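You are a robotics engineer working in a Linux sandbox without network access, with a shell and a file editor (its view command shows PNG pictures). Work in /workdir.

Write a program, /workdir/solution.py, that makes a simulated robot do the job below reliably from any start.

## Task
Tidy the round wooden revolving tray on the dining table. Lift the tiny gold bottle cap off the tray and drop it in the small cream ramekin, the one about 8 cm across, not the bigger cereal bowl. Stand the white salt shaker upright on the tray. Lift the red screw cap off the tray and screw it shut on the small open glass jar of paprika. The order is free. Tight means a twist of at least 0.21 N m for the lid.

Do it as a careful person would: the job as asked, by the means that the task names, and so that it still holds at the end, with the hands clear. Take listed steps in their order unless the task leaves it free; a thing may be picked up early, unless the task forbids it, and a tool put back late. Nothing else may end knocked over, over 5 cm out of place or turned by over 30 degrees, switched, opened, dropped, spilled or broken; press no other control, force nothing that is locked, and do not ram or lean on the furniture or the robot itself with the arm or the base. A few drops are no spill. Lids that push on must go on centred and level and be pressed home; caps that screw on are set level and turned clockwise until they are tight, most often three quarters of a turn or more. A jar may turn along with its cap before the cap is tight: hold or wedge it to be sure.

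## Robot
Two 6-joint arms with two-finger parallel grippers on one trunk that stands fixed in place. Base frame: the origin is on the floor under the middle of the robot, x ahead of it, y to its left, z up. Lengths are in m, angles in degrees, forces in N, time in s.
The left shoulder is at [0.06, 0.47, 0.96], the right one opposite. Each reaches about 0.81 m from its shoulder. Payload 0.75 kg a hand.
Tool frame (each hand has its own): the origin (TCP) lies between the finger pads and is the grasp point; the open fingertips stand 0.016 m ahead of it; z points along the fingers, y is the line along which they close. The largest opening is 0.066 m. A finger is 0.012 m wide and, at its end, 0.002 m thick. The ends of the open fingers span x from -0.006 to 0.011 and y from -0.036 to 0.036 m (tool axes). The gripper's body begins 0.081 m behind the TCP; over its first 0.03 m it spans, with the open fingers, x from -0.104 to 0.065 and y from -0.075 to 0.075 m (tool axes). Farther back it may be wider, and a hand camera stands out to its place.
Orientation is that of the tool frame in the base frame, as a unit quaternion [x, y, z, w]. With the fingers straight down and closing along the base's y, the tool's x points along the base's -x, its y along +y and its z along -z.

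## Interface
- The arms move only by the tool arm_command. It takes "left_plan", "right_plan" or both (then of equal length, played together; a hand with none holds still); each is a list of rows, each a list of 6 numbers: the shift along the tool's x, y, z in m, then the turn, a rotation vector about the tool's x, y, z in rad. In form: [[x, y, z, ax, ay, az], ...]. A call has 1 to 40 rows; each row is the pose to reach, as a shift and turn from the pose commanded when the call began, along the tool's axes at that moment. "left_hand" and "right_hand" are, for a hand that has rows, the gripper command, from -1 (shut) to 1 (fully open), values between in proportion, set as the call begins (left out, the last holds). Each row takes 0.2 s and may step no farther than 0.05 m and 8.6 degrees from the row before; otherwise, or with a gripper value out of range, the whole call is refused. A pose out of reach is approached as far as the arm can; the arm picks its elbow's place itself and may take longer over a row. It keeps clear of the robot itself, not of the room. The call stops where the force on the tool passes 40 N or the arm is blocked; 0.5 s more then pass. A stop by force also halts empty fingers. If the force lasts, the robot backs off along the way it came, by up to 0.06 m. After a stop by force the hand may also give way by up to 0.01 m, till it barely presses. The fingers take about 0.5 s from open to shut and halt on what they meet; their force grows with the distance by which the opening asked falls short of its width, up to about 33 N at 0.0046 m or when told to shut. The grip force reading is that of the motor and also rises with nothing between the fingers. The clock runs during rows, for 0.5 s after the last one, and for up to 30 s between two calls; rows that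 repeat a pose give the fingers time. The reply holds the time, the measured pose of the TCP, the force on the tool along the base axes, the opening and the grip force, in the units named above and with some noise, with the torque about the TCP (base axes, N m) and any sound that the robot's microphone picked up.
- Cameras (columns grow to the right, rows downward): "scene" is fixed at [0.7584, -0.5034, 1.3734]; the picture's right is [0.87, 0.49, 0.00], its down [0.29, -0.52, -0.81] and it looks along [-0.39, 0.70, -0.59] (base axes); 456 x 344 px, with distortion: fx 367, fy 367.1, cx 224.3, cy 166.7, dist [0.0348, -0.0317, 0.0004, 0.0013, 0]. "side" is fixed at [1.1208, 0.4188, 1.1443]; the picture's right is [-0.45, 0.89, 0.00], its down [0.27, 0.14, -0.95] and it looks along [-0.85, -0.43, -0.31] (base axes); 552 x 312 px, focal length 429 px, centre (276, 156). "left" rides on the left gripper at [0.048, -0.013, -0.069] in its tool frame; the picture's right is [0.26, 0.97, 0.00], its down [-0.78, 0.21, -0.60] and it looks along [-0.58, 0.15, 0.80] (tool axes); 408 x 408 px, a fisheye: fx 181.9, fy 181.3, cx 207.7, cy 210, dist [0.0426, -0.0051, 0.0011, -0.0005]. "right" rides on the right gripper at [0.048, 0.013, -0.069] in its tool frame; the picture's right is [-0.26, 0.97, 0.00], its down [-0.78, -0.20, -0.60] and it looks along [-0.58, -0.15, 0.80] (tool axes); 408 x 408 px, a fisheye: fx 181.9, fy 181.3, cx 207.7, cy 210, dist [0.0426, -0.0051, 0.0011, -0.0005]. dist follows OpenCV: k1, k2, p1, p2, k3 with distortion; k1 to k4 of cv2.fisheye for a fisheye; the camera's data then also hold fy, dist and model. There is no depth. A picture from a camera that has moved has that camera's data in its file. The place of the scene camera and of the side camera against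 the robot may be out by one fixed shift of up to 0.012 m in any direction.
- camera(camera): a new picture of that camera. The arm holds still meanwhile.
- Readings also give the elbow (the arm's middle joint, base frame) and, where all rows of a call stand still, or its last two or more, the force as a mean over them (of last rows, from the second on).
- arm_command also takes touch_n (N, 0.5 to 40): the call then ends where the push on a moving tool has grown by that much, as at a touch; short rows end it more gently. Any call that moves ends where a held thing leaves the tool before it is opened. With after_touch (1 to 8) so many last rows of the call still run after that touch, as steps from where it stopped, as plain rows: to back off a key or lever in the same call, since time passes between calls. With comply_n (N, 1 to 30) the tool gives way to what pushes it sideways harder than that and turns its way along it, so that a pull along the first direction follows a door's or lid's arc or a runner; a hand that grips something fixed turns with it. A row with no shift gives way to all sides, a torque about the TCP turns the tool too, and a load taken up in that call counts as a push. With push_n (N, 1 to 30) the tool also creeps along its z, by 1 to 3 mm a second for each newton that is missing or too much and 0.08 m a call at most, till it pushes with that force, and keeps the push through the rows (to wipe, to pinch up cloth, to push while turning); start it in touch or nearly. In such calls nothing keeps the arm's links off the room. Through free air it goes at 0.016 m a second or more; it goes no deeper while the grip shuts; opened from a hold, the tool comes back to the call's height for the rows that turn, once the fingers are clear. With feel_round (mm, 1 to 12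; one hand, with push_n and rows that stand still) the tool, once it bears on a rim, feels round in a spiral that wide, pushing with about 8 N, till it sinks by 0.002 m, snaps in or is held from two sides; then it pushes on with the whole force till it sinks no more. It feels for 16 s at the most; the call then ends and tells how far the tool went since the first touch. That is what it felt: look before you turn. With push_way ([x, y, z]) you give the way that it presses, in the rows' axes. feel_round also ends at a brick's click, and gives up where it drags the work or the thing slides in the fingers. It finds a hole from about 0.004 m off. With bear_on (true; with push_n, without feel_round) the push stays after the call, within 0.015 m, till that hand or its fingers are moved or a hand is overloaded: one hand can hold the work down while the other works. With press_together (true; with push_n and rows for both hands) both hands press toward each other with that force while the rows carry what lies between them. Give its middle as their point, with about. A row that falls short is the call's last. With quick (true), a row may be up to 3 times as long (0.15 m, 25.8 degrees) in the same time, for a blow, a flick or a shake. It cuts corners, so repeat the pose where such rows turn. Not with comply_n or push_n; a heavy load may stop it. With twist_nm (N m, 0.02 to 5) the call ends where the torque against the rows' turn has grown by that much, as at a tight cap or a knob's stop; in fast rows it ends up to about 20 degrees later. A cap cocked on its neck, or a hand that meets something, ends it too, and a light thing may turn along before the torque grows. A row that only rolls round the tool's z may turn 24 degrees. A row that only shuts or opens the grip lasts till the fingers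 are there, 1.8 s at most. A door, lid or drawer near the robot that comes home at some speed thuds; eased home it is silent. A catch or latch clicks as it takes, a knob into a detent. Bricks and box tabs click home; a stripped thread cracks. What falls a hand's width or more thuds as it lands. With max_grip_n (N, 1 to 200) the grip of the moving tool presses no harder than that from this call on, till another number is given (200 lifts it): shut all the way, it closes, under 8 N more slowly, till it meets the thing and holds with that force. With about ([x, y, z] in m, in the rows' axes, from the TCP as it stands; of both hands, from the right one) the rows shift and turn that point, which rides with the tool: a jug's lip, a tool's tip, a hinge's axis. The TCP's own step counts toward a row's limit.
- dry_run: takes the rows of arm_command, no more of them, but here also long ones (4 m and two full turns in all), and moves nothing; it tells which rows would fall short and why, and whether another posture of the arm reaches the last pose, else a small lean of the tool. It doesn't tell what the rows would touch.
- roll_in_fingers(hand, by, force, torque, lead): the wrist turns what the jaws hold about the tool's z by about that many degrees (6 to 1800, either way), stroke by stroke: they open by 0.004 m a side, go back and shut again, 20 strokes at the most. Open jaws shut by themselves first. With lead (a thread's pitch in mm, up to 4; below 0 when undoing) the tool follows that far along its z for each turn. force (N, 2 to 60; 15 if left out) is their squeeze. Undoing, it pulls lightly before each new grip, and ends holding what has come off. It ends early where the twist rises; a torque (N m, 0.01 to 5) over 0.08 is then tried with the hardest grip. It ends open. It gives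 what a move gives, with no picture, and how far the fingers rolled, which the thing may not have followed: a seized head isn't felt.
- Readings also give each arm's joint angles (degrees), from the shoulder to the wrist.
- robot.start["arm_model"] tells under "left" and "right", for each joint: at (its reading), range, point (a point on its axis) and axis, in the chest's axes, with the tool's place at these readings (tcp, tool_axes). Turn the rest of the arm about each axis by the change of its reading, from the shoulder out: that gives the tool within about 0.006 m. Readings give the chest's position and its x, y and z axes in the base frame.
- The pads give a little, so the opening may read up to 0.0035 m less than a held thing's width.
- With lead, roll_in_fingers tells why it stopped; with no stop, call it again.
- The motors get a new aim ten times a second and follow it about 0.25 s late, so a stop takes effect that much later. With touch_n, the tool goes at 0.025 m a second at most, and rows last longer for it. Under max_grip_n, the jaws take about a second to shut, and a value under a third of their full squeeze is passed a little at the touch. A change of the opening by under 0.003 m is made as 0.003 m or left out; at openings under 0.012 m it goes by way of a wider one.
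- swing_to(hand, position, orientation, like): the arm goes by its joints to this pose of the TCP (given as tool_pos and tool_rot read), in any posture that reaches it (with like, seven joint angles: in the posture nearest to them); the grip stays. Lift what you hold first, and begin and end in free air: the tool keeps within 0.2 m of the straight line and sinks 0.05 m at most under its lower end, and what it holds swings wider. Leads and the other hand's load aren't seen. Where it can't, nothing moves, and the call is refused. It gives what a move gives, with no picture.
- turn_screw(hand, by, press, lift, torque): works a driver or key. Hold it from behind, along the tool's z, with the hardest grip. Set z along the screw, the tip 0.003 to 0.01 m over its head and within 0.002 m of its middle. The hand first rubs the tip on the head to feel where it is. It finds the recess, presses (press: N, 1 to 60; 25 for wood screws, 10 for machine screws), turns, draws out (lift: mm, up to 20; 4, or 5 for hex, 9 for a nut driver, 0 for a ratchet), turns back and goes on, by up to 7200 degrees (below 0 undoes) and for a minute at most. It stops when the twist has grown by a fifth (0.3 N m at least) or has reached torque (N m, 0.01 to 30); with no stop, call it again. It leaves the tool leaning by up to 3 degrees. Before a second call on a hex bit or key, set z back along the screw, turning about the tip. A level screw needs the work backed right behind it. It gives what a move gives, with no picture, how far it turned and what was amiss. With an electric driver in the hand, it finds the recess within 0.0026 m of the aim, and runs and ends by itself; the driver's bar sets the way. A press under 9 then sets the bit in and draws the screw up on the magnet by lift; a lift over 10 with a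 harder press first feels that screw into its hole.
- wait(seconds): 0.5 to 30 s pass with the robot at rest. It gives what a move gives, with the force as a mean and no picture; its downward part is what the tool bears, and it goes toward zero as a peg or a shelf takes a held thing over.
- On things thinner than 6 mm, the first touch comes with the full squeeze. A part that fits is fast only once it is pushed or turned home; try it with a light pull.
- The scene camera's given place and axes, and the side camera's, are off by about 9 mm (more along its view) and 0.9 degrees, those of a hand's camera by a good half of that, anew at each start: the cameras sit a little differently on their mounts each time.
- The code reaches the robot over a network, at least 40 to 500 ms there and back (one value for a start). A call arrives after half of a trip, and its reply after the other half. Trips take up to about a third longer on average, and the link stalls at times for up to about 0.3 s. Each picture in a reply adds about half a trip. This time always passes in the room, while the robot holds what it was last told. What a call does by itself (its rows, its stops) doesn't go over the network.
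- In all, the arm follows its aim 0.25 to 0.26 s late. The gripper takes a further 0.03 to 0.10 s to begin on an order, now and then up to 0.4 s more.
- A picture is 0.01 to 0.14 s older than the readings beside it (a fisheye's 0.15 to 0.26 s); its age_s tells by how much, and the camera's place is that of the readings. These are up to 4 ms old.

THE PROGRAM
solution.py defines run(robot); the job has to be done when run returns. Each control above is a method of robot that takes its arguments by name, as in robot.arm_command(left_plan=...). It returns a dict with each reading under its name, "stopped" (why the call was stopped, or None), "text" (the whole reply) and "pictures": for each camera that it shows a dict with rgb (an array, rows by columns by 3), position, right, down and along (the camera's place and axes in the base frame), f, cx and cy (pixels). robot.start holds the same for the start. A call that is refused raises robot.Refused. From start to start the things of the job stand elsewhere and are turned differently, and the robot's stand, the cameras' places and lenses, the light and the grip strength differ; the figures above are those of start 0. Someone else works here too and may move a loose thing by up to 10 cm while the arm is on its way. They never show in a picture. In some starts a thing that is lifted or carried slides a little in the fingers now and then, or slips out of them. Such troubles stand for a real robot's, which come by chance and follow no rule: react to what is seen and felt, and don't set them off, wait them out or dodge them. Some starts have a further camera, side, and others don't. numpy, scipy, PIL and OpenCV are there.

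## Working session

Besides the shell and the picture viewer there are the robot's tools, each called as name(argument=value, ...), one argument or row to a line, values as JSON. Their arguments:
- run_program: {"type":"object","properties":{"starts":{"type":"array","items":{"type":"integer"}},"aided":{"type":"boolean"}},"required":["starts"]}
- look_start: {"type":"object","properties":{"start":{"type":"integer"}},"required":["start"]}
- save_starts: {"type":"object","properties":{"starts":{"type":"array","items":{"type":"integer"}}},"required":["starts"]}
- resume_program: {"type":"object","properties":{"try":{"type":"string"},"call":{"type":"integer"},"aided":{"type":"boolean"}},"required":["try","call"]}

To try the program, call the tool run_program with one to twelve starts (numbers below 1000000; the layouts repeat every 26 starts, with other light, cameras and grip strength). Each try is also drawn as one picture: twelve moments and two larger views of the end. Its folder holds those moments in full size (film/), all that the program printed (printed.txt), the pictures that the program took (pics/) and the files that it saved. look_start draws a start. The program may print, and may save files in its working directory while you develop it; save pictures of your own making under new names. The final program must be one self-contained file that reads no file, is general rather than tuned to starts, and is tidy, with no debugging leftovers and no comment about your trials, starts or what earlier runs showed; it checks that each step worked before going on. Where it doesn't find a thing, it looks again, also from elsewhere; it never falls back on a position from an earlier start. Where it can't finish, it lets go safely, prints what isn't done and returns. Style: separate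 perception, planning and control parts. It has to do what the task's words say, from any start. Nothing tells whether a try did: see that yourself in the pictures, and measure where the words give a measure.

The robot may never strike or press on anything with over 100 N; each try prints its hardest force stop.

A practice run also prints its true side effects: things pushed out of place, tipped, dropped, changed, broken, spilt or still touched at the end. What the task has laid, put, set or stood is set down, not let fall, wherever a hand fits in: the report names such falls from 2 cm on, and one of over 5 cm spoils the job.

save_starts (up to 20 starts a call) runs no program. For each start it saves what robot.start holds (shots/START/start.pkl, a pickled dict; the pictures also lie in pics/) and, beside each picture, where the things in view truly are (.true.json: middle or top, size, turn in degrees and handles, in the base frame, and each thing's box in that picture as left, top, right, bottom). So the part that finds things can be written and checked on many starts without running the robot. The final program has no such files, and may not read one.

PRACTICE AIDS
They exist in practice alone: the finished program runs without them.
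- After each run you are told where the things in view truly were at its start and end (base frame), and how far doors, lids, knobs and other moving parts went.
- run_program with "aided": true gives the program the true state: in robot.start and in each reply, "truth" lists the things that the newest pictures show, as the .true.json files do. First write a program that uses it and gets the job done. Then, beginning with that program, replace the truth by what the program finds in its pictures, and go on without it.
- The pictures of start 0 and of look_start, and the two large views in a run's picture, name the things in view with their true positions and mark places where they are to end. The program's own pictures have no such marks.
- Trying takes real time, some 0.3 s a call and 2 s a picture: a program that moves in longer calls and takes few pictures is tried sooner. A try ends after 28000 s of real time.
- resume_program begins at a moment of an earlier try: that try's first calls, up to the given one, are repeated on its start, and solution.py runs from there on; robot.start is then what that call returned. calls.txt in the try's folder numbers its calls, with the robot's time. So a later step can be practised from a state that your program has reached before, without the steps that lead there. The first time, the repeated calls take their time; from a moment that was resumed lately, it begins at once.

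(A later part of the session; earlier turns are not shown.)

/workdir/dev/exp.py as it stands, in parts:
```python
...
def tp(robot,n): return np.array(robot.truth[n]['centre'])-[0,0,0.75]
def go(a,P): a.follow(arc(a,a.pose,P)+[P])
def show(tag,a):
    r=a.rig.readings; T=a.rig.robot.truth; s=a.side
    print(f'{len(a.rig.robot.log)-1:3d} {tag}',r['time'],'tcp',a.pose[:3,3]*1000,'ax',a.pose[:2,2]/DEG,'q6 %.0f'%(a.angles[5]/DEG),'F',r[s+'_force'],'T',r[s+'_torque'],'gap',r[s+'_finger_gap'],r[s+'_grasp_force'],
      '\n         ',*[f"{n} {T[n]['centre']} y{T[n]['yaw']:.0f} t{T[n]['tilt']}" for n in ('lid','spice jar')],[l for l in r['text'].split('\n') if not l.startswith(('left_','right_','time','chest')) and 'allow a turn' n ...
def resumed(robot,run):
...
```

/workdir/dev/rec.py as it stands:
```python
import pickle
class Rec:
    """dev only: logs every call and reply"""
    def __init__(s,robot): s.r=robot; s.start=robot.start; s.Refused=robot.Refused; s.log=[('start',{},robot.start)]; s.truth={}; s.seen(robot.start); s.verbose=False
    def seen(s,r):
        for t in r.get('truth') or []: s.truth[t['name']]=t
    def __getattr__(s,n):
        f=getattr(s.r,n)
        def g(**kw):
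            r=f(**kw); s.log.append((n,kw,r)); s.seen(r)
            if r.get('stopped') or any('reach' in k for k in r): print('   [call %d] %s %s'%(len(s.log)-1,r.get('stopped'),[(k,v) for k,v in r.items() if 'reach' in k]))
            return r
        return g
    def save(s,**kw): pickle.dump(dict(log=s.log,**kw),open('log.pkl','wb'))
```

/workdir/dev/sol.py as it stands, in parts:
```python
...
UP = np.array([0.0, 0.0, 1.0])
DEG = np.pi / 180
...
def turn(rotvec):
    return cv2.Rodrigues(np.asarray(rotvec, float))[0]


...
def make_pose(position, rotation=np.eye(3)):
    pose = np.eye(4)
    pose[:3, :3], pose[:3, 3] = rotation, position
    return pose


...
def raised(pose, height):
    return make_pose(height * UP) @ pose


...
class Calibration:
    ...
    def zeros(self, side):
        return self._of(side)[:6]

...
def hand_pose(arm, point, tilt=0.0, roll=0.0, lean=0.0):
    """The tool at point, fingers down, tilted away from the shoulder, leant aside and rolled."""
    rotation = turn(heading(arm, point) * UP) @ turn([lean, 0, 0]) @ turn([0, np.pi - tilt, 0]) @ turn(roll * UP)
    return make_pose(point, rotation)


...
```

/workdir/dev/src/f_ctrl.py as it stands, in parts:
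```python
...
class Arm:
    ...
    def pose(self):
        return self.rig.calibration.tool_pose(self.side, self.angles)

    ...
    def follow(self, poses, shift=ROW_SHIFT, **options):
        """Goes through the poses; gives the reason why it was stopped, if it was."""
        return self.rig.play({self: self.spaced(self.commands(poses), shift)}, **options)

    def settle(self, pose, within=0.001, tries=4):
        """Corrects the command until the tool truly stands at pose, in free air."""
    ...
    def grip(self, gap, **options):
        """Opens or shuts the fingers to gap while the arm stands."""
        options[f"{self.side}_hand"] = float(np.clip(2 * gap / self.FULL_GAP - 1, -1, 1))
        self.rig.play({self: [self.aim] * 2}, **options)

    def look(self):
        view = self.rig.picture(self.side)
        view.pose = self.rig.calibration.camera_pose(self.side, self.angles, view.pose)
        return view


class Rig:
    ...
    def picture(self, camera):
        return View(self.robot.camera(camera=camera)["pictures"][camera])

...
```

View /workdir/runs/010_start8/film.png

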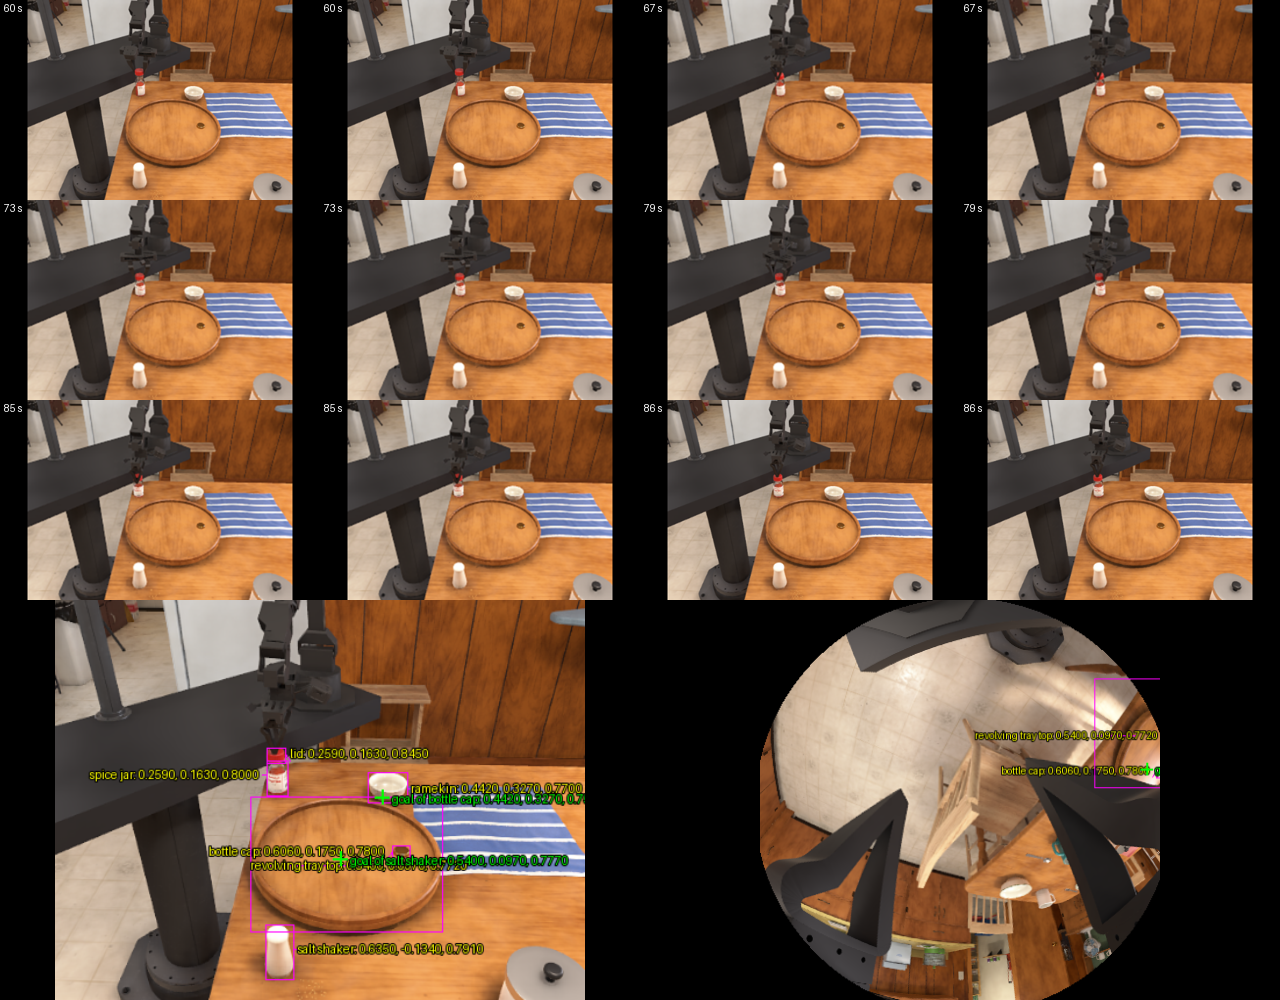

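```bash
cd /workdir; cat dev/summary.py dev/sheet.py dev/mont.py; ls shots/0 shots/0/pics; cat shots/0/pics/*scene.true.json | head -c 2500; python3 - <<'EOF'
import json,glob,numpy as np
print()
for s in range(26):
    T={}
    for f in glob.glob(f'/workdir/shots/{s}/pics/*.true.json'):
        d=json.load(open(f)); d=d if isinstance(d,list) else d.get('things',d)
        for t in d: T[t['name']]=t
    L=np.array([.06,.47]);R=np.array([.06,-.47])
    o=f'{s:2d} '
    for n in ('middle of the revolving tray top','lid','spice jar','bottle cap','ramekin','salt shaker'):
        if n in T:
            c=np.array(T[n].get('centre',T[n].get('top')))[:2]; o+='%s(%.2f,%5.2f L%.2f R%.2f) '%(n[-6:],*c,np.linalg.norm(c-L),np.linalg.norm(c-R))
    print(o)
EOF
```

```text
import pickle, json, numpy as np, glob, os
for s in range(40):
    d=pickle.load(open(f'shots/{s}/start.pkl','rb'))
    T={}
    for f in glob.glob(f'shots/{s}/pics/*.true.json'):
        for t in json.load(open(f))['things']: T[t['name']]=t
    print(s, list(d['pictures']), 'L',d['left_tool_pos'],'R',d['right_tool_pos'], 'chest', d['chest position'], 'scene', d['pictures']['scene']['position'])
    print('    ', ' | '.join(f"{n[:8]} {t.get('centre',t.get('top'))} {t.get('size','')} {'T%d'%t['tilt'] if t.get('tilt') else ''}" for n,t in T.items() if n!='revolving tray top'))
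import pickle, numpy as np, cv2, sys
cam=sys.argv[1]; ss=eval(sys.argv[2]); nc=int(sys.argv[3])
ims=[]
for s in ss:
    d=pickle.load(open(f'shots/{s}/start.pkl','rb'))
    if cam in d['pictures']:
        im=d['pictures'][cam]['rgb'][:,:,::-1].copy()
        cv2.putText(im,f'{s} {im.shape[1]}x{im.shape[0]}',(5,18),0,0.6,(0,255,0),2)
        ims.append(im)
H=max(i.shape[0] for i in ims); W=max(i.shape[1] for i in ims)
nr=(len(ims)+nc-1)//nc
out=np.zeros((H*nr,W*nc,3),np.uint8)
for k,i in enumerate(ims): out[k//nc*H:k//nc*H+i.shape[0],k%nc*W:k%nc*W+i.shape[1]]=i
cv2.imwrite(sys.argv[4],out)
import sys, cv2, numpy as np, os
out=sys.argv[1]; nc=int(sys.argv[2]); sc=float(sys.argv[3]); fs=sys.argv[4:]
ims=[]
for f in fs:
    im=cv2.imread(f)
    if sc!=1: im=cv2.resize(im,None,fx=sc,fy=sc,interpolation=cv2.INTER_CUBIC if sc>1 else cv2.INTER_AREA)
    cv2.putText(im,os.path.basename(f)[:-4],(3,14),0,0.5,(0,255,0),1); ims.append(im)
H=max(i.shape[0] for i in ims); W=max(i.shape[1] for i in ims)
nr=(len(ims)+nc-1)//nc
o=np.zeros((H*nr,W*nc,3),np.uint8)
for k,i in enumerate(ims): o[k//nc*H:k//nc*H+i.shape[0],k%nc*W:k%nc*W+i.shape[1]]=i
cv2.imwrite(out,o)
shots/0:
pics
start.pkl

shots/0/pics:
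000_left.json
000_left.png
000_left.true.json
000_right.json
000_right.png
000_right.true.json
000_scene.json
000_scene.png
000_scene.true.json
000_side.json
000_side.png
000_side.true.json
{"time_s": 0.0, "things": [{"name": "bottle cap", "centre": [0.661, 0.12, 0.78], "size": [0.029, 0.029, 0.006], "yaw": 167.0, "tilt": 0, "foot_top_z": [0.777, 0.783], "box": [316, 223, 331, 234]}, {"name": "ramekin", "centre": [0.332, 0.31, 0.77], "size": [0.084, 0.08, 0.041], "yaw": 108.0, "tilt": 0, "foot_top_z": [0.75, 0.791], "box": [219, 136, 248, 158]}, {"name": "salt shaker", "centre": [0.643, -0.132, 0.791], "size": [0.042, 0.042, 0.082], "yaw": 64.0, "tilt": 0, "foot_top_z": [0.75, 0.832], "box": [256, 291, 279, 334]}, {"name": "middle of the revolving tray", "top": [0.582, 0.054, 0.777], "size": [0.2, 0.2], "yaw": 45.0}, {"name": "spice jar", "centre": [0.383, 0.087, 0.8], "size": [0.043, 0.043, 0.1], "yaw": 165.0, "tilt": 0, "foot_top_z": [0.75, 0.85], "box": [198, 168, 217, 209]}, {"name": "lid", "centre": [0.497, 0.069, 0.786], "size": [0.039, 0.039, 0.018], "yaw": 45.0, "tilt": 0, "foot_top_z": [0.777, 0.795], "box": [237, 205, 255, 223]}, {"name": "revolving tray top", "centre": [0.582, 0.054, 0.772], "handles": [[0.699, 0.171, 0.786]], "moves": "turns", "axis": [0.0, 0.0, 1.0], "pivot": [0.582, 0.054, 0.77], "now": -0.0, "shut_open": [0.0, 360.0], "box": [199, 181, 362, 309]}]}
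 0 lid(0.50, 0.07 L0.59 R0.69) ce jar(0.38, 0.09 L0.50 R0.64) le cap(0.66, 0.12 L0.70 R0.84) amekin(0.33, 0.31 L0.32 R0.83) shaker(0.64,-0.13 L0.84 R0.67) 
 1 lid(0.40,-0.12 L0.68 R0.49) ce jar(0.32, 0.06 L0.49 R0.59) le cap(0.48,-0.23 L0.81 R0.48) amekin(0.59, 0.07 L0.66 R0.76) shaker(0.42,-0.41 L0.95 R0.37) 
 2 lid(0.42, 0.15 L0.48 R0.71) ce jar(0.23, 0.33 L0.22 R0.82) le cap(0.51, 0.20 L0.52 R0.81) amekin(0.39, 0.36 L0.35 R0.89) shaker(0.60,-0.11 L0.79 R0.65) 
 3 lid(0.40,-0.16 L0.71 R0.46) ce jar(0.34,-0.05 L0.59 R0.50) le cap(0.36,-0.27 L0.80 R0.36) amekin(0.54, 0.03 L0.66 R0.69) shaker(0.39,-0.44 L0.97 R0.33) 
 4 lid(0.47, 0.10 L0.55 R0.70) ce jar(0.32, 0.14 L0.42 R0.67) le cap(0.59, 0.19 L0.60 R0.85) amekin(0.39, 0.33 L0.36 R0.86) shaker(0.63,-0.17 L0.86 R0.64) 
 5 lid(0.50, 0.06 L0.60 R0.69) ce jar(0.34, 0.21 L0.38 R0.73) le cap(0.55,-0.02 L0.69 R0.66) amekin(0.44, 0.23 L0.45 R0.79) shaker(0.63,-0.15 L0.84 R0.65) 
 6 lid(0.40,-0.17 L0.72 R0.45) ce jar(0.50,-0.02 L0.66 R0.63) le cap(0.41,-0.27 L0.82 R0.40) amekin(0.43, 0.07 L0.54 R0.66) shaker(0.44,-0.48 L1.02 R0.38) 
 7 lid(0.42, 0.15 L0.48 R0.71) ce jar(0.27, 0.20 L0.34 R0.70) le cap(0.57, 0.15 L0.60 R0.81) amekin(0.29, 0.40 L0.24 R0.90) shaker(0.64,-0.11 L0.82 R0.68) 
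 8 lid(0.46, 0.11 L0.53 R0.70) ce jar(0.26, 0.17 L0.36 R0.67) le cap(0.61, 0.17 L0.62 R0.85) amekin(0.44, 0.33 L0.41 R0.88) shaker(0.64,-0.13 L0.83 R0.67) 
 9 lid(0.43, 0.14 L0.50 R0.71) ce jar(0.34, 0.25 L0.36 R0.77) le cap(0.52, 0.12 L0.58 R0.75) amekin(0.37, 0.38 L0.33 R0.90) shaker(0.57,-0.12 L0.78 R0.62) 
10 lid(0.35, 0.21 L0.39 R0.74) ce jar(0.28, 0.32 L0.27 R0.82) le cap(0.41, 0.11 L0.50 R0.68) amekin(0.34, 0.39 L0.29 R0.91) shaker(0.54,-0.07 L0.72 R0.63) 
11 lid(0.44, 0.20 L0.46 R0.77) ce jar(0.28, 0.33 L0.26 R0.83) le cap(0.48, 0.11 L0.55 R0.71) amekin(0.41, 0.41 L0.36 R0.95) shaker(0.58,-0.08 L0.76 R0.65) 
12 lid(0.42, 0.14 L0.49 R0.71) ce jar(0.25, 0.23 L0.30 R0.73) le cap(0.56, 0.04 L0.66 R0.71) amekin(0.30, 0.35 L0.27 R0.85) shaker(0.56,-0.06 L0.73 R0.65) 
13 lid(0.40,-0.13 L0.69 R0.48) ce jar(0.41, 0.07 L0.53 R0.64) le cap(0.48,-0.13 L0.73 R0.55) amekin(0.54, 0.04 L0.64 R0.70) shaker(0.42,-0.45 L0.98 R0.36) 
14 lid(0.51, 0.06 L0.61 R0.69) ce jar(0.33, 0.11 L0.45 R0.64) le cap(0.57, 0.09 L0.64 R0.76) amekin(0.35, 0.31 L0.33 R0.84) shaker(0.63,-0.20 L0.88 R0.63) 
15 lid(0.38, 0.19 L0.43 R0.73) ce jar(0.25, 0.23 L0.31 R0.73) le cap(0.51, 0.12 L0.57 R0.74) amekin(0.31, 0.32 L0.29 R0.83) shaker(0.58, 0.01 L0.70 R0.71) 
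16 lid(0.40,-0.14 L0.70 R0.47) ce jar(0.31,-0.01 L0.54 R0.53) le cap(0.51,-0.14 L0.76 R0.56) amekin(0.40, 0.04 L0.54 R0.62) shaker(0.33,-0.45 L0.96 R0.27) 
17 lid(0.50, 0.06 L0.60 R0.69) ce jar(0.29, 0.19 L0.36 R0.70) le cap(0.61,-0.07 L0.77 R0.69) amekin(0.34, 0.36 L0.31 R0.87) shaker(0.63,-0.14 L0.84 R0.65) 
18 lid(0.49, 0.07 L0.59 R0.69) ce jar(0.33, 0.22 L0.37 R0.74) le cap(0.58, 0.08 L0.65 R0.76) amekin(0.44, 0.30 L0.41 R0.85) shaker(0.58,-0.16 L0.82 R0.61) 
19 lid(0.40,-0.09 L0.66 R0.51) ce jar(0.43, 0.04 L0.57 R0.62) le cap(0.53,-0.17 L0.80 R0.56) amekin(0.57, 0.07 L0.65 R0.75) shaker(0.43,-0.36 L0.91 R0.39) 
20 lid(0.40, 0.16 L0.46 R0.72) ce jar(0.23, 0.32 L0.22 R0.81) le cap(0.56, 0.15 L0.59 R0.80) amekin(0.33, 0.42 L0.28 R0.93) shaker(0.55,-0.12 L0.77 R0.60) 
21 lid(0.38, 0.25 L0.39 R0.79) ce jar(0.26, 0.30 L0.26 R0.79) le cap(0.50, 0.22 L0.51 R0.82) amekin(0.35, 0.45 L0.29 R0.96) shaker(0.53,-0.03 L0.69 R0.64) 
22 lid(0.40, 0.17 L0.45 R0.72) ce jar(0.34, 0.35 L0.30 R0.87) le cap(0.54, 0.08 L0.62 R0.73) amekin(0.23, 0.33 L0.22 R0.81) shaker(0.57,-0.14 L0.80 R0.61) 
23 lid(0.39, 0.17 L0.44 R0.72) ce jar(0.22, 0.33 L0.21 R0.81) le cap(0.49, 0.28 L0.47 R0.87) amekin(0.32, 0.39 L0.27 R0.90) shaker(0.57,-0.07 L0.74 R0.65) 
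24 lid(0.39, 0.18 L0.43 R0.73) ce jar(0.27, 0.18 L0.36 R0.68) le cap(0.52, 0.07 L0.61 R0.71) amekin(0.34, 0.43 L0.29 R0.94) shaker(0.59,-0.08 L0.76 R0.66) 
25 lid(0.42, 0.15 L0.48 R0.71) ce jar(0.29, 0.16 L0.39 R0.67) le cap(0.51, 0.14 L0.56 R0.76) amekin(0.30, 0.35 L0.26 R0.85) shaker(0.61,-0.16 L0.84 R0.64) 
```

View /workdir/dev/s1.png

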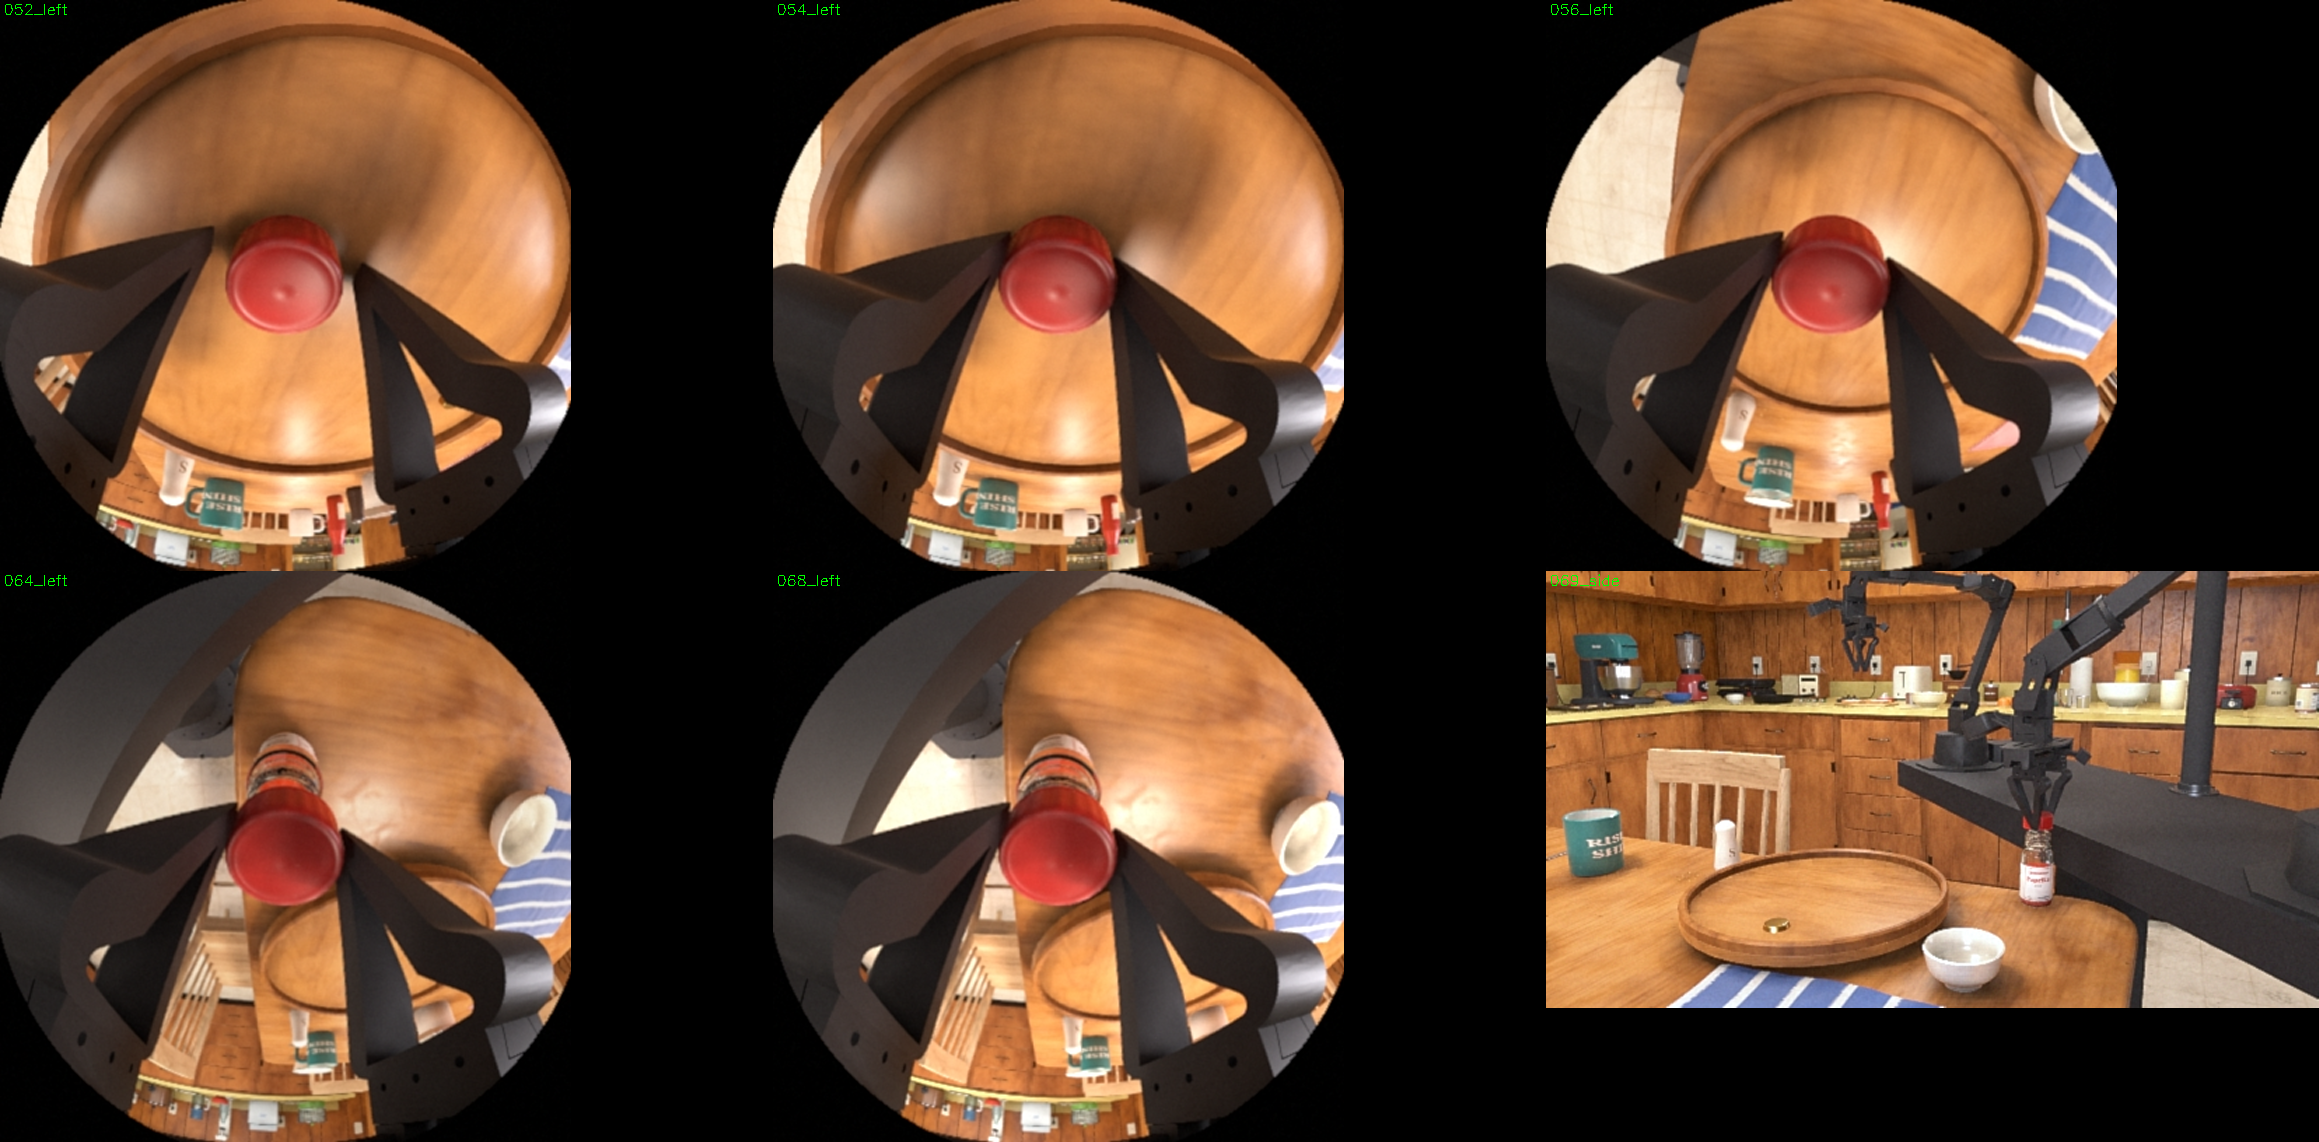

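```bash
cd /workdir; cat > solution.py <<'EOF'
import sys; sys.path.insert(0,'/workdir/dev')
from exp import *
def run(robot):
    robot,rig,D=resumed(robot,'008_start8'); a=rig.arms['left']; b=rig.arms['right']; show('start',a)
    def cmd(rows,**kw):
        r=robot.arm_command(left_plan=rows,**kw); rig.readings.update(r); return r
    roll=lambda deg,n: [[0,0,0,0,0,deg*DEG*(k+1)/n] for k in range(n)]
    P=a.pose.copy(); 
    a.follow([raised(P,0.08)]); show('lift',a)
    M=np.array([0.45,0.10,0.027+0.04+0.102])
    Q=hand_pose(a,M,0,-60*DEG)
    # roll back with the jar
    q=a.pose; a.follow([q@make_pose(np.zeros(3),turn(-k*8*DEG*UP)) for k in range(1,24)]); show('rolled',a)
    go(a,Q); a.settle(Q); show('meet',a)
    G=hand_pose(b,M-[0,0,0.062],80*DEG)
    pre=G@make_pose(-0.07*UP)
    go(b,raised(pre,0.08)); b.follow([pre]); b.settle(pre); b.look(); rig.picture('side');rig.picture('scene')
    b.follow([G]); b.settle(G); show('round',b); b.look()
    b.grip(0); show('held',b); show('held',a); rig.picture('side'); a.look()
    for k in range(24):
        r=cmd(roll(5,1)); show('turn',a); print('          R',r['right_force'],r['right_torque'])
    a.look(); rig.picture('side')
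    print(robot.truth['lid'])
EOF
```

```text
(no output)
```

resume_program(
  try="runs/010_start8",
  call=67,
  aided=true,
)

```text
start 8: the program ran to its end; ended at 121 s after 50 calls; force stops 0; side effects: spice jar was pushed out of place; spice jar is still touched; spice jar/cap is still touched; picture: runs/011_start8/film.png
truly, at the start (base frame, m): bottle cap middle [0.606, 0.175, 0.78], turned 36.0 degrees; ramekin middle [0.442, 0.327, 0.77], turned -34.0 degrees; salt shaker middle [0.635, -0.134, 0.791], turned -159.0 degrees; middle of the revolving tray top [0.54, 0.097, 0.777], turned 45.0 degrees; spice jar middle [0.256, 0.174, 0.8], turned 153.0 degrees; lid middle [0.455, 0.111, 0.786], turned 45.0 degrees; revolving tray top middle [0.54, 0.097, 0.772], turned to -0.0 degrees (shut 0.0, open 360.0); blue dish cloth middle [0.656, 0.403, 0.751], its own corners [[0.878, 0.412, 0.751], [0.655, 0.617, 0.752], [0.445, 0.396, 0.751], [0.669, 0.192, 0.751]], 100% lying open
truly, at the end (base frame, m): bottle cap middle [0.606, 0.175, 0.78], turned 36.0 degrees; ramekin middle [0.442, 0.327, 0.77], turned -34.0 degrees; salt shaker middle [0.635, -0.134, 0.791], turned -159.0 degrees; middle of the revolving tray top [0.54, 0.097, 0.777], turned 45.0 degrees; spice jar middle [0.443, 0.081, 0.867], turned -106.0 degrees; lid middle [0.444, 0.084, 0.911], turned 21.0 degrees; revolving tray top middle [0.54, 0.097, 0.772], turned to 0.1 degrees (shut 0.0, open 360.0); blue dish cloth middle [0.656, 0.403, 0.751], its own corners [[0.878, 0.412, 0.751], [0.655, 0.617, 0.752], [0.445, 0.396, 0.751], [0.669, 0.192, 0.751]], 100% lying open
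truly, parts that move: revolving tray top turns from 0 (shut) to 360 (open) degrees: -0 at the start, -0 to 0.1 on the way, 0.1 at the end
0.17, -0.59]
 40 turn 113.6 tcp [444.48  93.68 167.23] ax [-0.57 -0.31] q6 -17 F [3.6, -10.4, -2.6] T [0.05, 0.19, 0.69] gap 0.0374 31.5 
          lid [0.444, 0.088, 0.91] y37 t2 spice jar [0.443, 0.087, 0.866] y-90 t2 []
          R [4.3, 6.2, -0.2] [-0.17, -0.03, -0.63]
 41 turn 114.4 tcp [443.59  92.88 167.12] ax [-0.75 -0.47] q6 -22 F [3.9, -9.8, -2.6] T [0.02, 0.26, 0.6] gap 0.0373 31.1 
          lid [0.443, 0.087, 0.91] y32 t2 spice jar [0.442, 0.086, 0.866] y-95 t2 []
          R [3.9, 7.2, -0.1] [-0.12, -0.02, -0.57]
 42 turn 115.3 tcp [442.4   91.67 167.21] ax [-0.94 -0.62] q6 -28 F [2.5, -10.1, -3.6] T [-0.07, 0.27, 0.38] gap 0.0373 30.9 
          lid [0.441, 0.086, 0.91] y27 t3 spice jar [0.44, 0.084, 0.866] y-101 t3 []
          R [3.7, 7.1, 0.2] [-0.01, 0.03, -0.46]
 43 turn 116.6 tcp [441.81  90.96 167.61] ax [-0.84 -0.57] q6 -32 F [2.7, -10.8, -2.2] T [-0.25, 0.48, 0.61] gap 0.0373 30.6 
          lid [0.441, 0.085, 0.911] y22 t3 spice jar [0.439, 0.083, 0.866] y-105 t3 []
          R [3.8, 8.5, -1.6] [-0.09, -0.01, -0.62]
 44 turn 117.4 tcp [442.4   91.67 167.52] ax [-0.73 -0.52] q6 -36 F [6.6, -13.3, -1.0] T [-0.06, 0.5, 0.84] gap 0.0374 30.8 
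          lid [0.441, 0.085, 0.911] y22 t3 spice jar [0.44, 0.083, 0.866] y-105 t3 []
          R [3.6, 7.2, -1.3] [-0.16, -0.14, -0.67]
 45 turn 118.2 tcp [443.69  92.97 167.51] ax [-0.7  -0.57] q6 -41 F [3.1, -11.1, -3.1] T [-0.13, 0.17, 0.9] gap 0.0374 31.1 
          lid [0.443, 0.085, 0.911] y21 t3 spice jar [0.441, 0.082, 0.866] y-106 t3 []
          R [3.7, 7.1, -1.3] [-0.19, -0.13, -0.72]
 46 turn 119.1 tcp [445.28  94.49 167.33] ax [-0.45 -0.21] q6 -47 F [3.4, -8.6, -1.9] T [-0.27, 0.23, 0.57] gap 0.0367 28.5 
          lid [0.443, 0.084, 0.911] y21 t3 spice jar [0.442, 0.082, 0.866] y-106 t3 []
          R [3.4, 7.5, -2.0] [-0.12, 0.03, -0.56]
 47 turn 119.9 tcp [446.17  95.69 167.64] ax [-0.25 -0.12] q6 -52 F [5.9, -9.8, -2.3] T [-0.16, 0.34, 0.56] gap 0.036 26.8 
          lid [0.444, 0.084, 0.911] y21 t3 spice jar [0.442, 0.082, 0.867] y-106 t3 []
          R [3.1, 5.8, -1.6] [-0.06, -0.04, -0.57]
 48 turn 120.8 tcp [447.25  96.9  167.64] ax [-0.29 -0.11] q6 -58 F [5.8, -8.0, -3.3] T [-0.16, 0.16, 0.34] gap 0.0357 25.4 
          lid [0.444, 0.084, 0.911] y21 t3 spice jar [0.443, 0.081, 0.867] y-106 t3 []
          R [3.5, 5.2, -1.3] [0.01, -0.03, -0.32]
{'name': 'lid', 'centre': [0.444, 0.084, 0.911], 'size': [0.039, 0.039, 0.018], 'yaw': 21.0, 'tilt': 3, 'foot_top_z': [0.9, 0.922]}
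```

```bash
cd /workdir; cat runs/011_start8/printed.txt | cut -c1-200
```

```text
  0 start 72.7 tcp [257.89 175.73 102.25] ax [ 0.38 -0.43] q6 -159 F [2.0, -0.5, 13.3] T [0.16, 0.19, 0.12] gap 0.0379 33.0 
          lid [0.257, 0.173, 0.845] y-129 t0 spice jar [0.257, 0.173, 0.8] y84 t0 []
  1 lift 73.7 tcp [254.38 180.38 160.97] ax [-1.38  2.22] q6 -159 F [1.4, -0.7, -10.1] T [-0.18, -0.17, -0.02] gap 0.0379 32.7 
          lid [0.253, 0.179, 0.903] y-129 t3 spice jar [0.252, 0.181, 0.859] y84 t3 []
  3 rolled 79.6 tcp [252.55 182.   154.91] ax [-1.89  3.03] q6 24 F [-2.6, 3.5, 1.4] T [0.0, -0.04, -0.02] gap 0.0379 33.0 
          lid [0.252, 0.18, 0.897] y54 t3 spice jar [0.251, 0.182, 0.853] y-94 t3 []
  8 meet 85.2 tcp [450.69 101.34 161.88] ax [-0.38  0.79] q6 60 F [6.5, -4.9, -4.1] T [-0.3, -0.16, -0.07] gap 0.0379 33.1 
          lid [0.45, 0.098, 0.905] y103 t1 spice jar [0.45, 0.098, 0.86] y-44 t1 []
 20 round 97.5 tcp [451.73  97.4  101.74] ax [32.38 46.14] q6 -3 F [7.2, 7.3, -0.5] T [-0.41, 0.22, 0.09] gap 0.066 0.0 
          lid [0.45, 0.097, 0.908] y103 t1 spice jar [0.45, 0.097, 0.863] y-44 t1 []
 22 held 99.4 tcp [450.44  97.92 101.43] ax [32.08 46.37] q6 -2 F [6.0, 8.0, 0.1] T [-0.43, 0.39, -0.03] gap 0.0411 33.5 
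          lid [0.45, 0.097, 0.909] y103 t1 spice jar [0.45, 0.097, 0.864] y-44 t1 []
 22 held 99.4 tcp [450.51 100.42 165.46] ax [-0.11  0.48] q6 60 F [6.1, -5.6, -4.0] T [0.02, -0.1, 0.01] gap 0.0379 33.2 
          lid [0.45, 0.097, 0.909] y103 t1 spice jar [0.45, 0.097, 0.864] y-44 t1 []
 25 turn 100.6 tcp [450.41 100.42 165.66] ax [-0.12  0.48] q6 57 F [0.4, -1.0, -5.6] T [-0.18, -0.33, 0.3] gap 0.0379 32.8 
          lid [0.45, 0.097, 0.909] y99 t1 spice jar [0.45, 0.097, 0.864] y-44 t1 []
          R [4.8, 7.7, 0.5] [-0.51, 0.29, -0.17]
 26 turn 101.5 tcp [450.51 100.52 165.76] ax [-0.13  0.49] q6 52 F [3.9, -4.5, -5.2] T [-0.05, -0.24, 0.38] gap 0.0379 32.9 
          lid [0.45, 0.097, 0.909] y95 t1 spice jar [0.45, 0.097, 0.864] y-44 t1 []
          R [5.6, 7.7, 0.4] [-0.52, 0.28, -0.25]
 27 turn 102.3 tcp [450.51 100.52 165.76] ax [-0.15  0.49] q6 47 F [3.9, -6.1, -4.1] T [-0.02, -0.2, 0.43] gap 0.0379 33.1 
          lid [0.45, 0.097, 0.909] y90 t1 spice jar [0.45, 0.097, 0.864] y-44 t1 []
          R [4.6, 7.1, 0.0] [-0.47, 0.23, -0.33]
 28 turn 103.1 tcp [450.41 100.52 165.86] ax [-0.16  0.49] q6 42 F [3.6, -4.8, -5.4] T [0.03, -0.16, 0.45] gap 0.0379 32.9 
          lid [0.45, 0.097, 0.909] y85 t0 spice jar [0.45, 0.097, 0.864] y-45 t0 []
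          R [4.6, 6.5, -0.1] [-0.44, 0.28, -0.38]
 29 turn 104.0 tcp [450.41 100.52 165.96] ax [-0.18  0.38] q6 38 F [3.2, -4.3, -4.0] T [-0.09, -0.21, 0.6] gap 0.0379 33.2 
          lid [0.45, 0.097, 0.909] y81 t0 spice jar [0.45, 0.097, 0.865] y-46 t0 []
          R [3.7, 6.9, 0.1] [-0.38, 0.12, -0.41]
 30 turn 104.8 tcp [450.8  100.92 165.96] ax [-0.2   0.39] q6 33 F [4.0, -4.9, -4.3] T [-0.24, -0.02, 0.67] gap 0.0379 33.8 
          lid [0.45, 0.097, 0.909] y76 t0 spice jar [0.45, 0.097, 0.865] y-51 t0 []
          R [4.0, 6.3, -0.7] [-0.1, -0.14, -0.51]
 31 turn 105.6 tcp [450.21 100.32 165.95] ax [-0.25  0.17] q6 28 F [1.9, -3.1, -4.9] T [-0.17, -0.19, 0.67] gap 0.0379 33.0 
          lid [0.449, 0.096, 0.909] y71 t0 spice jar [0.449, 0.096, 0.865] y-56 t0 []
          R [3.8, 6.2, 0.6] [0.06, -0.19, -0.56]
 32 turn 106.5 tcp [448.73  98.61 166.25] ax [-0.26  0.3 ] q6 23 F [2.8, -3.5, -4.8] T [-0.15, -0.01, 0.42] gap 0.0379 33.2 
          lid [0.448, 0.095, 0.909] y65 t0 spice jar [0.448, 0.094, 0.865] y-62 t0 []
          R [3.6, 6.8, -0.5] [0.08, 0.02, -0.45]
 33 turn 107.3 tcp [447.55  97.3  166.25] ax [-0.28  0.31] q6 17 F [1.6, -5.8, -4.8] T [-0.03, -0.01, 0.45] gap 0.0379 33.3 
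          lid [0.446, 0.093, 0.909] y60 t0 spice jar [0.447, 0.093, 0.865] y-67 t0 []
          R [3.0, 7.3, 0.3] [0.09, 0.01, -0.5]
 34 turn 108.1 tcp [446.76  96.4  166.55] ax [-0.36  0.09] q6 13 F [2.3, -6.1, -4.2] T [-0.03, 0.02, 0.75] gap 0.0379 32.9 
          lid [0.446, 0.092, 0.91] y56 t0 spice jar [0.446, 0.092, 0.865] y-71 t1 []
          R [3.2, 7.5, -0.1] [-0.03, -0.13, -0.63]
 35 turn 109.5 tcp [445.67  95.19 166.74] ax [-0.57 -0.07] q6 8 F [2.2, -6.8, -4.3] T [-0.19, 0.04, 0.6] gap 0.0379 32.7 
          lid [0.445, 0.091, 0.91] y50 t1 spice jar [0.444, 0.091, 0.865] y-77 t1 []
          R [-1.4, 1.9, -0.3] [0.26, -0.27, -0.56]
 36 turn 110.3 tcp [444.58  94.38 166.93] ax [-0.65 -0.15] q6 3 F [5.0, -9.0, -2.1] T [-0.11, 0.35, 0.53] gap 0.038 32.5 
          lid [0.443, 0.09, 0.91] y45 t1 spice jar [0.443, 0.089, 0.865] y-82 t1 []
          R [-0.5, 1.5, 0.5] [0.28, -0.23, -0.53]
 37 turn 111.1 tcp [444.08  93.48 166.93] ax [-0.73 -0.24] q6 -1 F [3.6, -10.7, -2.6] T [0.06, 0.29, 0.9] gap 0.038 33.0 
          lid [0.443, 0.089, 0.91] y41 t1 spice jar [0.442, 0.088, 0.865] y-86 t1 []
          R [-0.1, 1.8, 0.2] [0.2, -0.36, -0.81]
 38 turn 111.9 tcp [444.38  93.68 167.03] ax [-0.67 -0.26] q6 -6 F [4.9, -11.0, -2.5] T [-0.12, 0.28, 0.83] gap 0.0381 33.0 
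          lid [0.443, 0.09, 0.91] y41 t1 spice jar [0.443, 0.088, 0.866] y-86 t2 []
          R [0.5, 1.7, -0.2] [0.16, -0.31, -0.69]
 39 turn 112.8 tcp [444.08  93.38 167.12] ax [-0.68 -0.38] q6 -12 F [2.1, -7.7, -3.8] T [-0.15, 0.24, 0.65] gap 0.0378 32.5 
          lid [0.443, 0.089, 0.91] y38 t2 spice jar [0.442, 0.088, 0.866] y-89 t2 []
          R [-0.3, 1.5, -0.8] [0.12, -0.17, -0.59]
 40 turn 113.6 tcp [444.48  93.68 167.23] ax [-0.57 -0.31] q6 -17 F [3.6, -10.4, -2.6] T [0.05, 0.19, 0.69] gap 0.0374 31.5 
          lid [0.444, 0.088, 0.91] y37 t2 spice jar [0.443, 0.087, 0.866] y-90 t2 []
          R [4.3, 6.2, -0.2] [-0.17, -0.03, -0.63]
 41 turn 114.4 tcp [443.59  92.88 167.12] ax [-0.75 -0.47] q6 -22 F [3.9, -9.8, -2.6] T [0.02, 0.26, 0.6] gap 0.0373 31.1 
          lid [0.443, 0.087, 0.91] y32 t2 spice jar [0.442, 0.086, 0.866] y-95 t2 []
          R [3.9, 7.2, -0.1] [-0.12, -0.02, -0.57]
 42 turn 115.3 tcp [442.4   91.67 167.21] ax [-0.94 -0.62] q6 -28 F [2.5, -10.1, -3.6] T [-0.07, 0.27, 0.38] gap 0.0373 30.9 
          lid [0.441, 0.086, 0.91] y27 t3 spice jar [0.44, 0.084, 0.866] y-101 t3 []
          R [3.7, 7.1, 0.2] [-0.01, 0.03, -0.46]
 43 turn 116.6 tcp [441.81  90.96 167.61] ax [-0.84 -0.57] q6 -32 F [2.7, -10.8, -2.2] T [-0.25, 0.48, 0.61] gap 0.0373 30.6 
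          lid [0.441, 0.085, 0.911] y22 t3 spice jar [0.439, 0.083, 0.866] y-105 t3 []
          R [3.8, 8.5, -1.6] [-0.09, -0.01, -0.62]
 44 turn 117.4 tcp [442.4   91.67 167.52] ax [-0.73 -0.52] q6 -36 F [6.6, -13.3, -1.0] T [-0.06, 0.5, 0.84] gap 0.0374 30.8 
          lid [0.441, 0.085, 0.911] y22 t3 spice jar [0.44, 0.083, 0.866] y-105 t3 []
          R [3.6, 7.2, -1.3] [-0.16, -0.14, -0.67]
 45 turn 118.2 tcp [443.69  92.97 167.51] ax [-0.7  -0.57] q6 -41 F [3.1, -11.1, -3.1] T [-0.13, 0.17, 0.9] gap 0.0374 31.1 
          lid [0.443, 0.085, 0.911] y21 t3 spice jar [0.441, 0.082, 0.866] y-106 t3 []
          R [3.7, 7.1, -1.3] [-0.19, -0.13, -0.72]
 46 turn 119.1 tcp [445.28  94.49 167.33] ax [-0.45 -0.21] q6 -47 F [3.4, -8.6, -1.9] T [-0.27, 0.23, 0.57] gap 0.0367 28.5 
          lid [0.443, 0.084, 0.911] y21 t3 spice jar [0.442, 0.082, 0.866] y-106 t3 []
          R [3.4, 7.5, -2.0] [-0.12, 0.03, -0.56]
 47 turn 119.9 tcp [446.17  95.69 167.64] ax [-0.25 -0.12] q6 -52 F [5.9, -9.8, -2.3] T [-0.16, 0.34, 0.56] gap 0.036 26.8 
          lid [0.444, 0.084, 0.911] y21 t3 spice jar [0.442, 0.082, 0.867] y-106 t3 []
          R [3.1, 5.8, -1.6] [-0.06, -0.04, -0.57]
 48 turn 120.8 tcp [447.25  96.9  167.64] ax [-0.29 -0.11] q6 -58 F [5.8, -8.0, -3.3] T [-0.16, 0.16, 0.34] gap 0.0357 25.4 
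          lid [0.444, 0.084, 0.911] y21 t3 spice jar [0.443, 0.081, 0.867] y-106 t3 []
          R [3.5, 5.2, -1.3] [0.01, -0.03, -0.32]
{'name': 'lid', 'centre': [0.444, 0.084, 0.911], 'size': [0.039, 0.039, 0.018], 'yaw': 21.0, 'tilt': 3, 'foot_top_z': [0.9, 0.922]}
```

```bash
cd /workdir; cat > solution.py <<'EOF'
import sys; sys.path.insert(0,'/workdir/dev')
from exp import *
def run(robot):
    robot,rig,D=resumed(robot,'008_start8'); a=rig.arms['left']; show('start',a)
    P=a.pose.copy(); off0=P[:2,3]-tp(robot,'lid')[:2]
    for d in ([2,0],[0,-2],[3,0],[0,3],[-4,0],[0,-5]):
        print('=== offset',d)
        Q=P.copy(); Q[:2,3]=tp(robot,'spice jar')[:2]+off0+np.array(d)/1000; Q[2,3]=0.135
        a.follow([Q]); a.settle(Q); Q[2,3]=0.123; a.follow([Q]); a.settle(Q); show('over',a)
        for k in range(3):
            Q[2,3]=(0.114,0.108,0.103)[k]
            s=a.follow([Q],shift=0.003,touch_n=10); show('down',a)
            if s: break
        Q[2,3]=0.145; a.follow([Q])
EOF
```

```text
(no output)
```

resume_program(
  try="runs/008_start8",
  call=59,
  aided=true,
)

```text
start 8: the program ran to its end; ended at 117 s after 61 calls; force stops 0; side effects: spice jar/cap is still touched; picture: runs/012_start8/film.png
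truly, at the start (base frame, m): bottle cap middle [0.606, 0.175, 0.78], turned 36.0 degrees; ramekin middle [0.442, 0.327, 0.77], turned -34.0 degrees; salt shaker middle [0.635, -0.134, 0.791], turned -159.0 degrees; middle of the revolving tray top [0.54, 0.097, 0.777], turned 45.0 degrees; spice jar middle [0.256, 0.174, 0.8], turned 153.0 degrees; lid middle [0.455, 0.111, 0.786], turned 45.0 degrees; revolving tray top middle [0.54, 0.097, 0.772], turned to -0.0 degrees (shut 0.0, open 360.0); blue dish cloth middle [0.656, 0.403, 0.751], its own corners [[0.878, 0.412, 0.751], [0.655, 0.617, 0.752], [0.445, 0.396, 0.751], [0.669, 0.192, 0.751]], 100% lying open
truly, at the end (base frame, m): bottle cap middle [0.606, 0.175, 0.78], turned 36.0 degrees; ramekin middle [0.442, 0.327, 0.77], turned -34.0 degrees; salt shaker middle [0.635, -0.134, 0.791], turned -159.0 degrees; middle of the revolving tray top [0.54, 0.097, 0.777], turned 45.0 degrees; spice jar middle [0.256, 0.174, 0.8], turned 153.0 degrees; lid middle [0.254, 0.173, 0.877], turned 30.0 degrees; revolving tray top middle [0.54, 0.097, 0.772], turned to 0.1 degrees (shut 0.0, open 360.0)
truly, parts that move: revolving tray top turns from 0 (shut) to 360 (open) degrees: -0 at the start, -0 to 0.1 on the way, 0.1 at the end
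t0 []
   [call 39] stopped in row 2 (left hand): the force on the tool changed by as much as was asked; the commanded pose now lies on the row's line, as far along as the tool got []
 39 down 96.6 tcp [257.55 177.59 117.02] ax [ 0.62 -0.84] q6 0 F [-0.2, 0.8, 0.0] T [-0.3, -0.04, 0.0] gap 0.0379 33.2 
          lid [0.257, 0.174, 0.859] y30 t1 spice jar [0.256, 0.173, 0.8] y153 t1 ["stopped in row 2 (left hand): the force on the tool changed by as much as was asked; the commanded pose now lies on the row's line, as far along as the tool got"]
=== offset [-4, 0]
 48 over 104.2 tcp [251.84 178.75 123.16] ax [0.2  0.05] q6 1 F [-5.1, 7.1, 1.8] T [-0.18, -0.21, -0.04] gap 0.0379 33.2 
          lid [0.251, 0.176, 0.866] y30 t2 spice jar [0.256, 0.174, 0.8] y153 t0 []
 49 down 105.5 tcp [252.9  176.86 117.45] ax [ 0.29 -0.27] q6 1 F [1.0, -1.2, 8.3] T [0.26, 0.04, -0.04] gap 0.0379 32.7 
          lid [0.253, 0.174, 0.86] y30 t2 spice jar [0.256, 0.174, 0.8] y153 t0 []
   [call 50] stopped in row 2 (left hand): the force on the tool changed by as much as was asked; the commanded pose now lies on the row's line, as far along as the tool got []
 50 down 106.8 tcp [254.8  174.97 117.22] ax [ 0.84 -0.95] q6 1 F [1.0, -1.1, 0.7] T [-0.09, -0.22, 0.01] gap 0.0379 32.9 
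          lid [0.255, 0.172, 0.859] y31 t1 spice jar [0.257, 0.173, 0.8] y153 t2 ["stopped in row 2 (left hand): the force on the tool changed by as much as was asked; the commanded pose now lies on the row's line, as far along as the tool got"]
=== offset [0, -5]
 58 over 113.6 tcp [254.77 173.88 121.14] ax [-0.25  0.42] q6 1 F [-2.1, 2.8, 0.1] T [-0.29, -0.13, 0.0] gap 0.0379 33.3 
          lid [0.255, 0.171, 0.863] y30 t3 spice jar [0.256, 0.174, 0.8] y153 t0 []
 59 down 114.8 tcp [256.54 171.59 117.22] ax [-0.01 -0.11] q6 1 F [0.3, -0.8, 6.6] T [0.21, 0.24, 0.07] gap 0.0379 32.8 
          lid [0.256, 0.169, 0.86] y30 t2 spice jar [0.256, 0.174, 0.8] y153 t0 []
   [call 60] stopped in row 2 (left hand): the force on the tool changed by as much as was asked; the commanded pose now lies on the row's line, as far along as the tool got []
 60 down 116.2 tcp [258.04 170.5  116.91] ax [ 0.44 -0.47] q6 1 F [0.0, -1.2, 1.3] T [0.02, -0.18, -0.04] gap 0.0379 33.2 
          lid [0.258, 0.167, 0.859] y30 t2 spice jar [0.257, 0.173, 0.8] y153 t1 ["stopped in row 2 (left hand): the force on the tool changed by as much as was asked; the commanded pose now lies on the row's line, as far along as the tool got"]
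```

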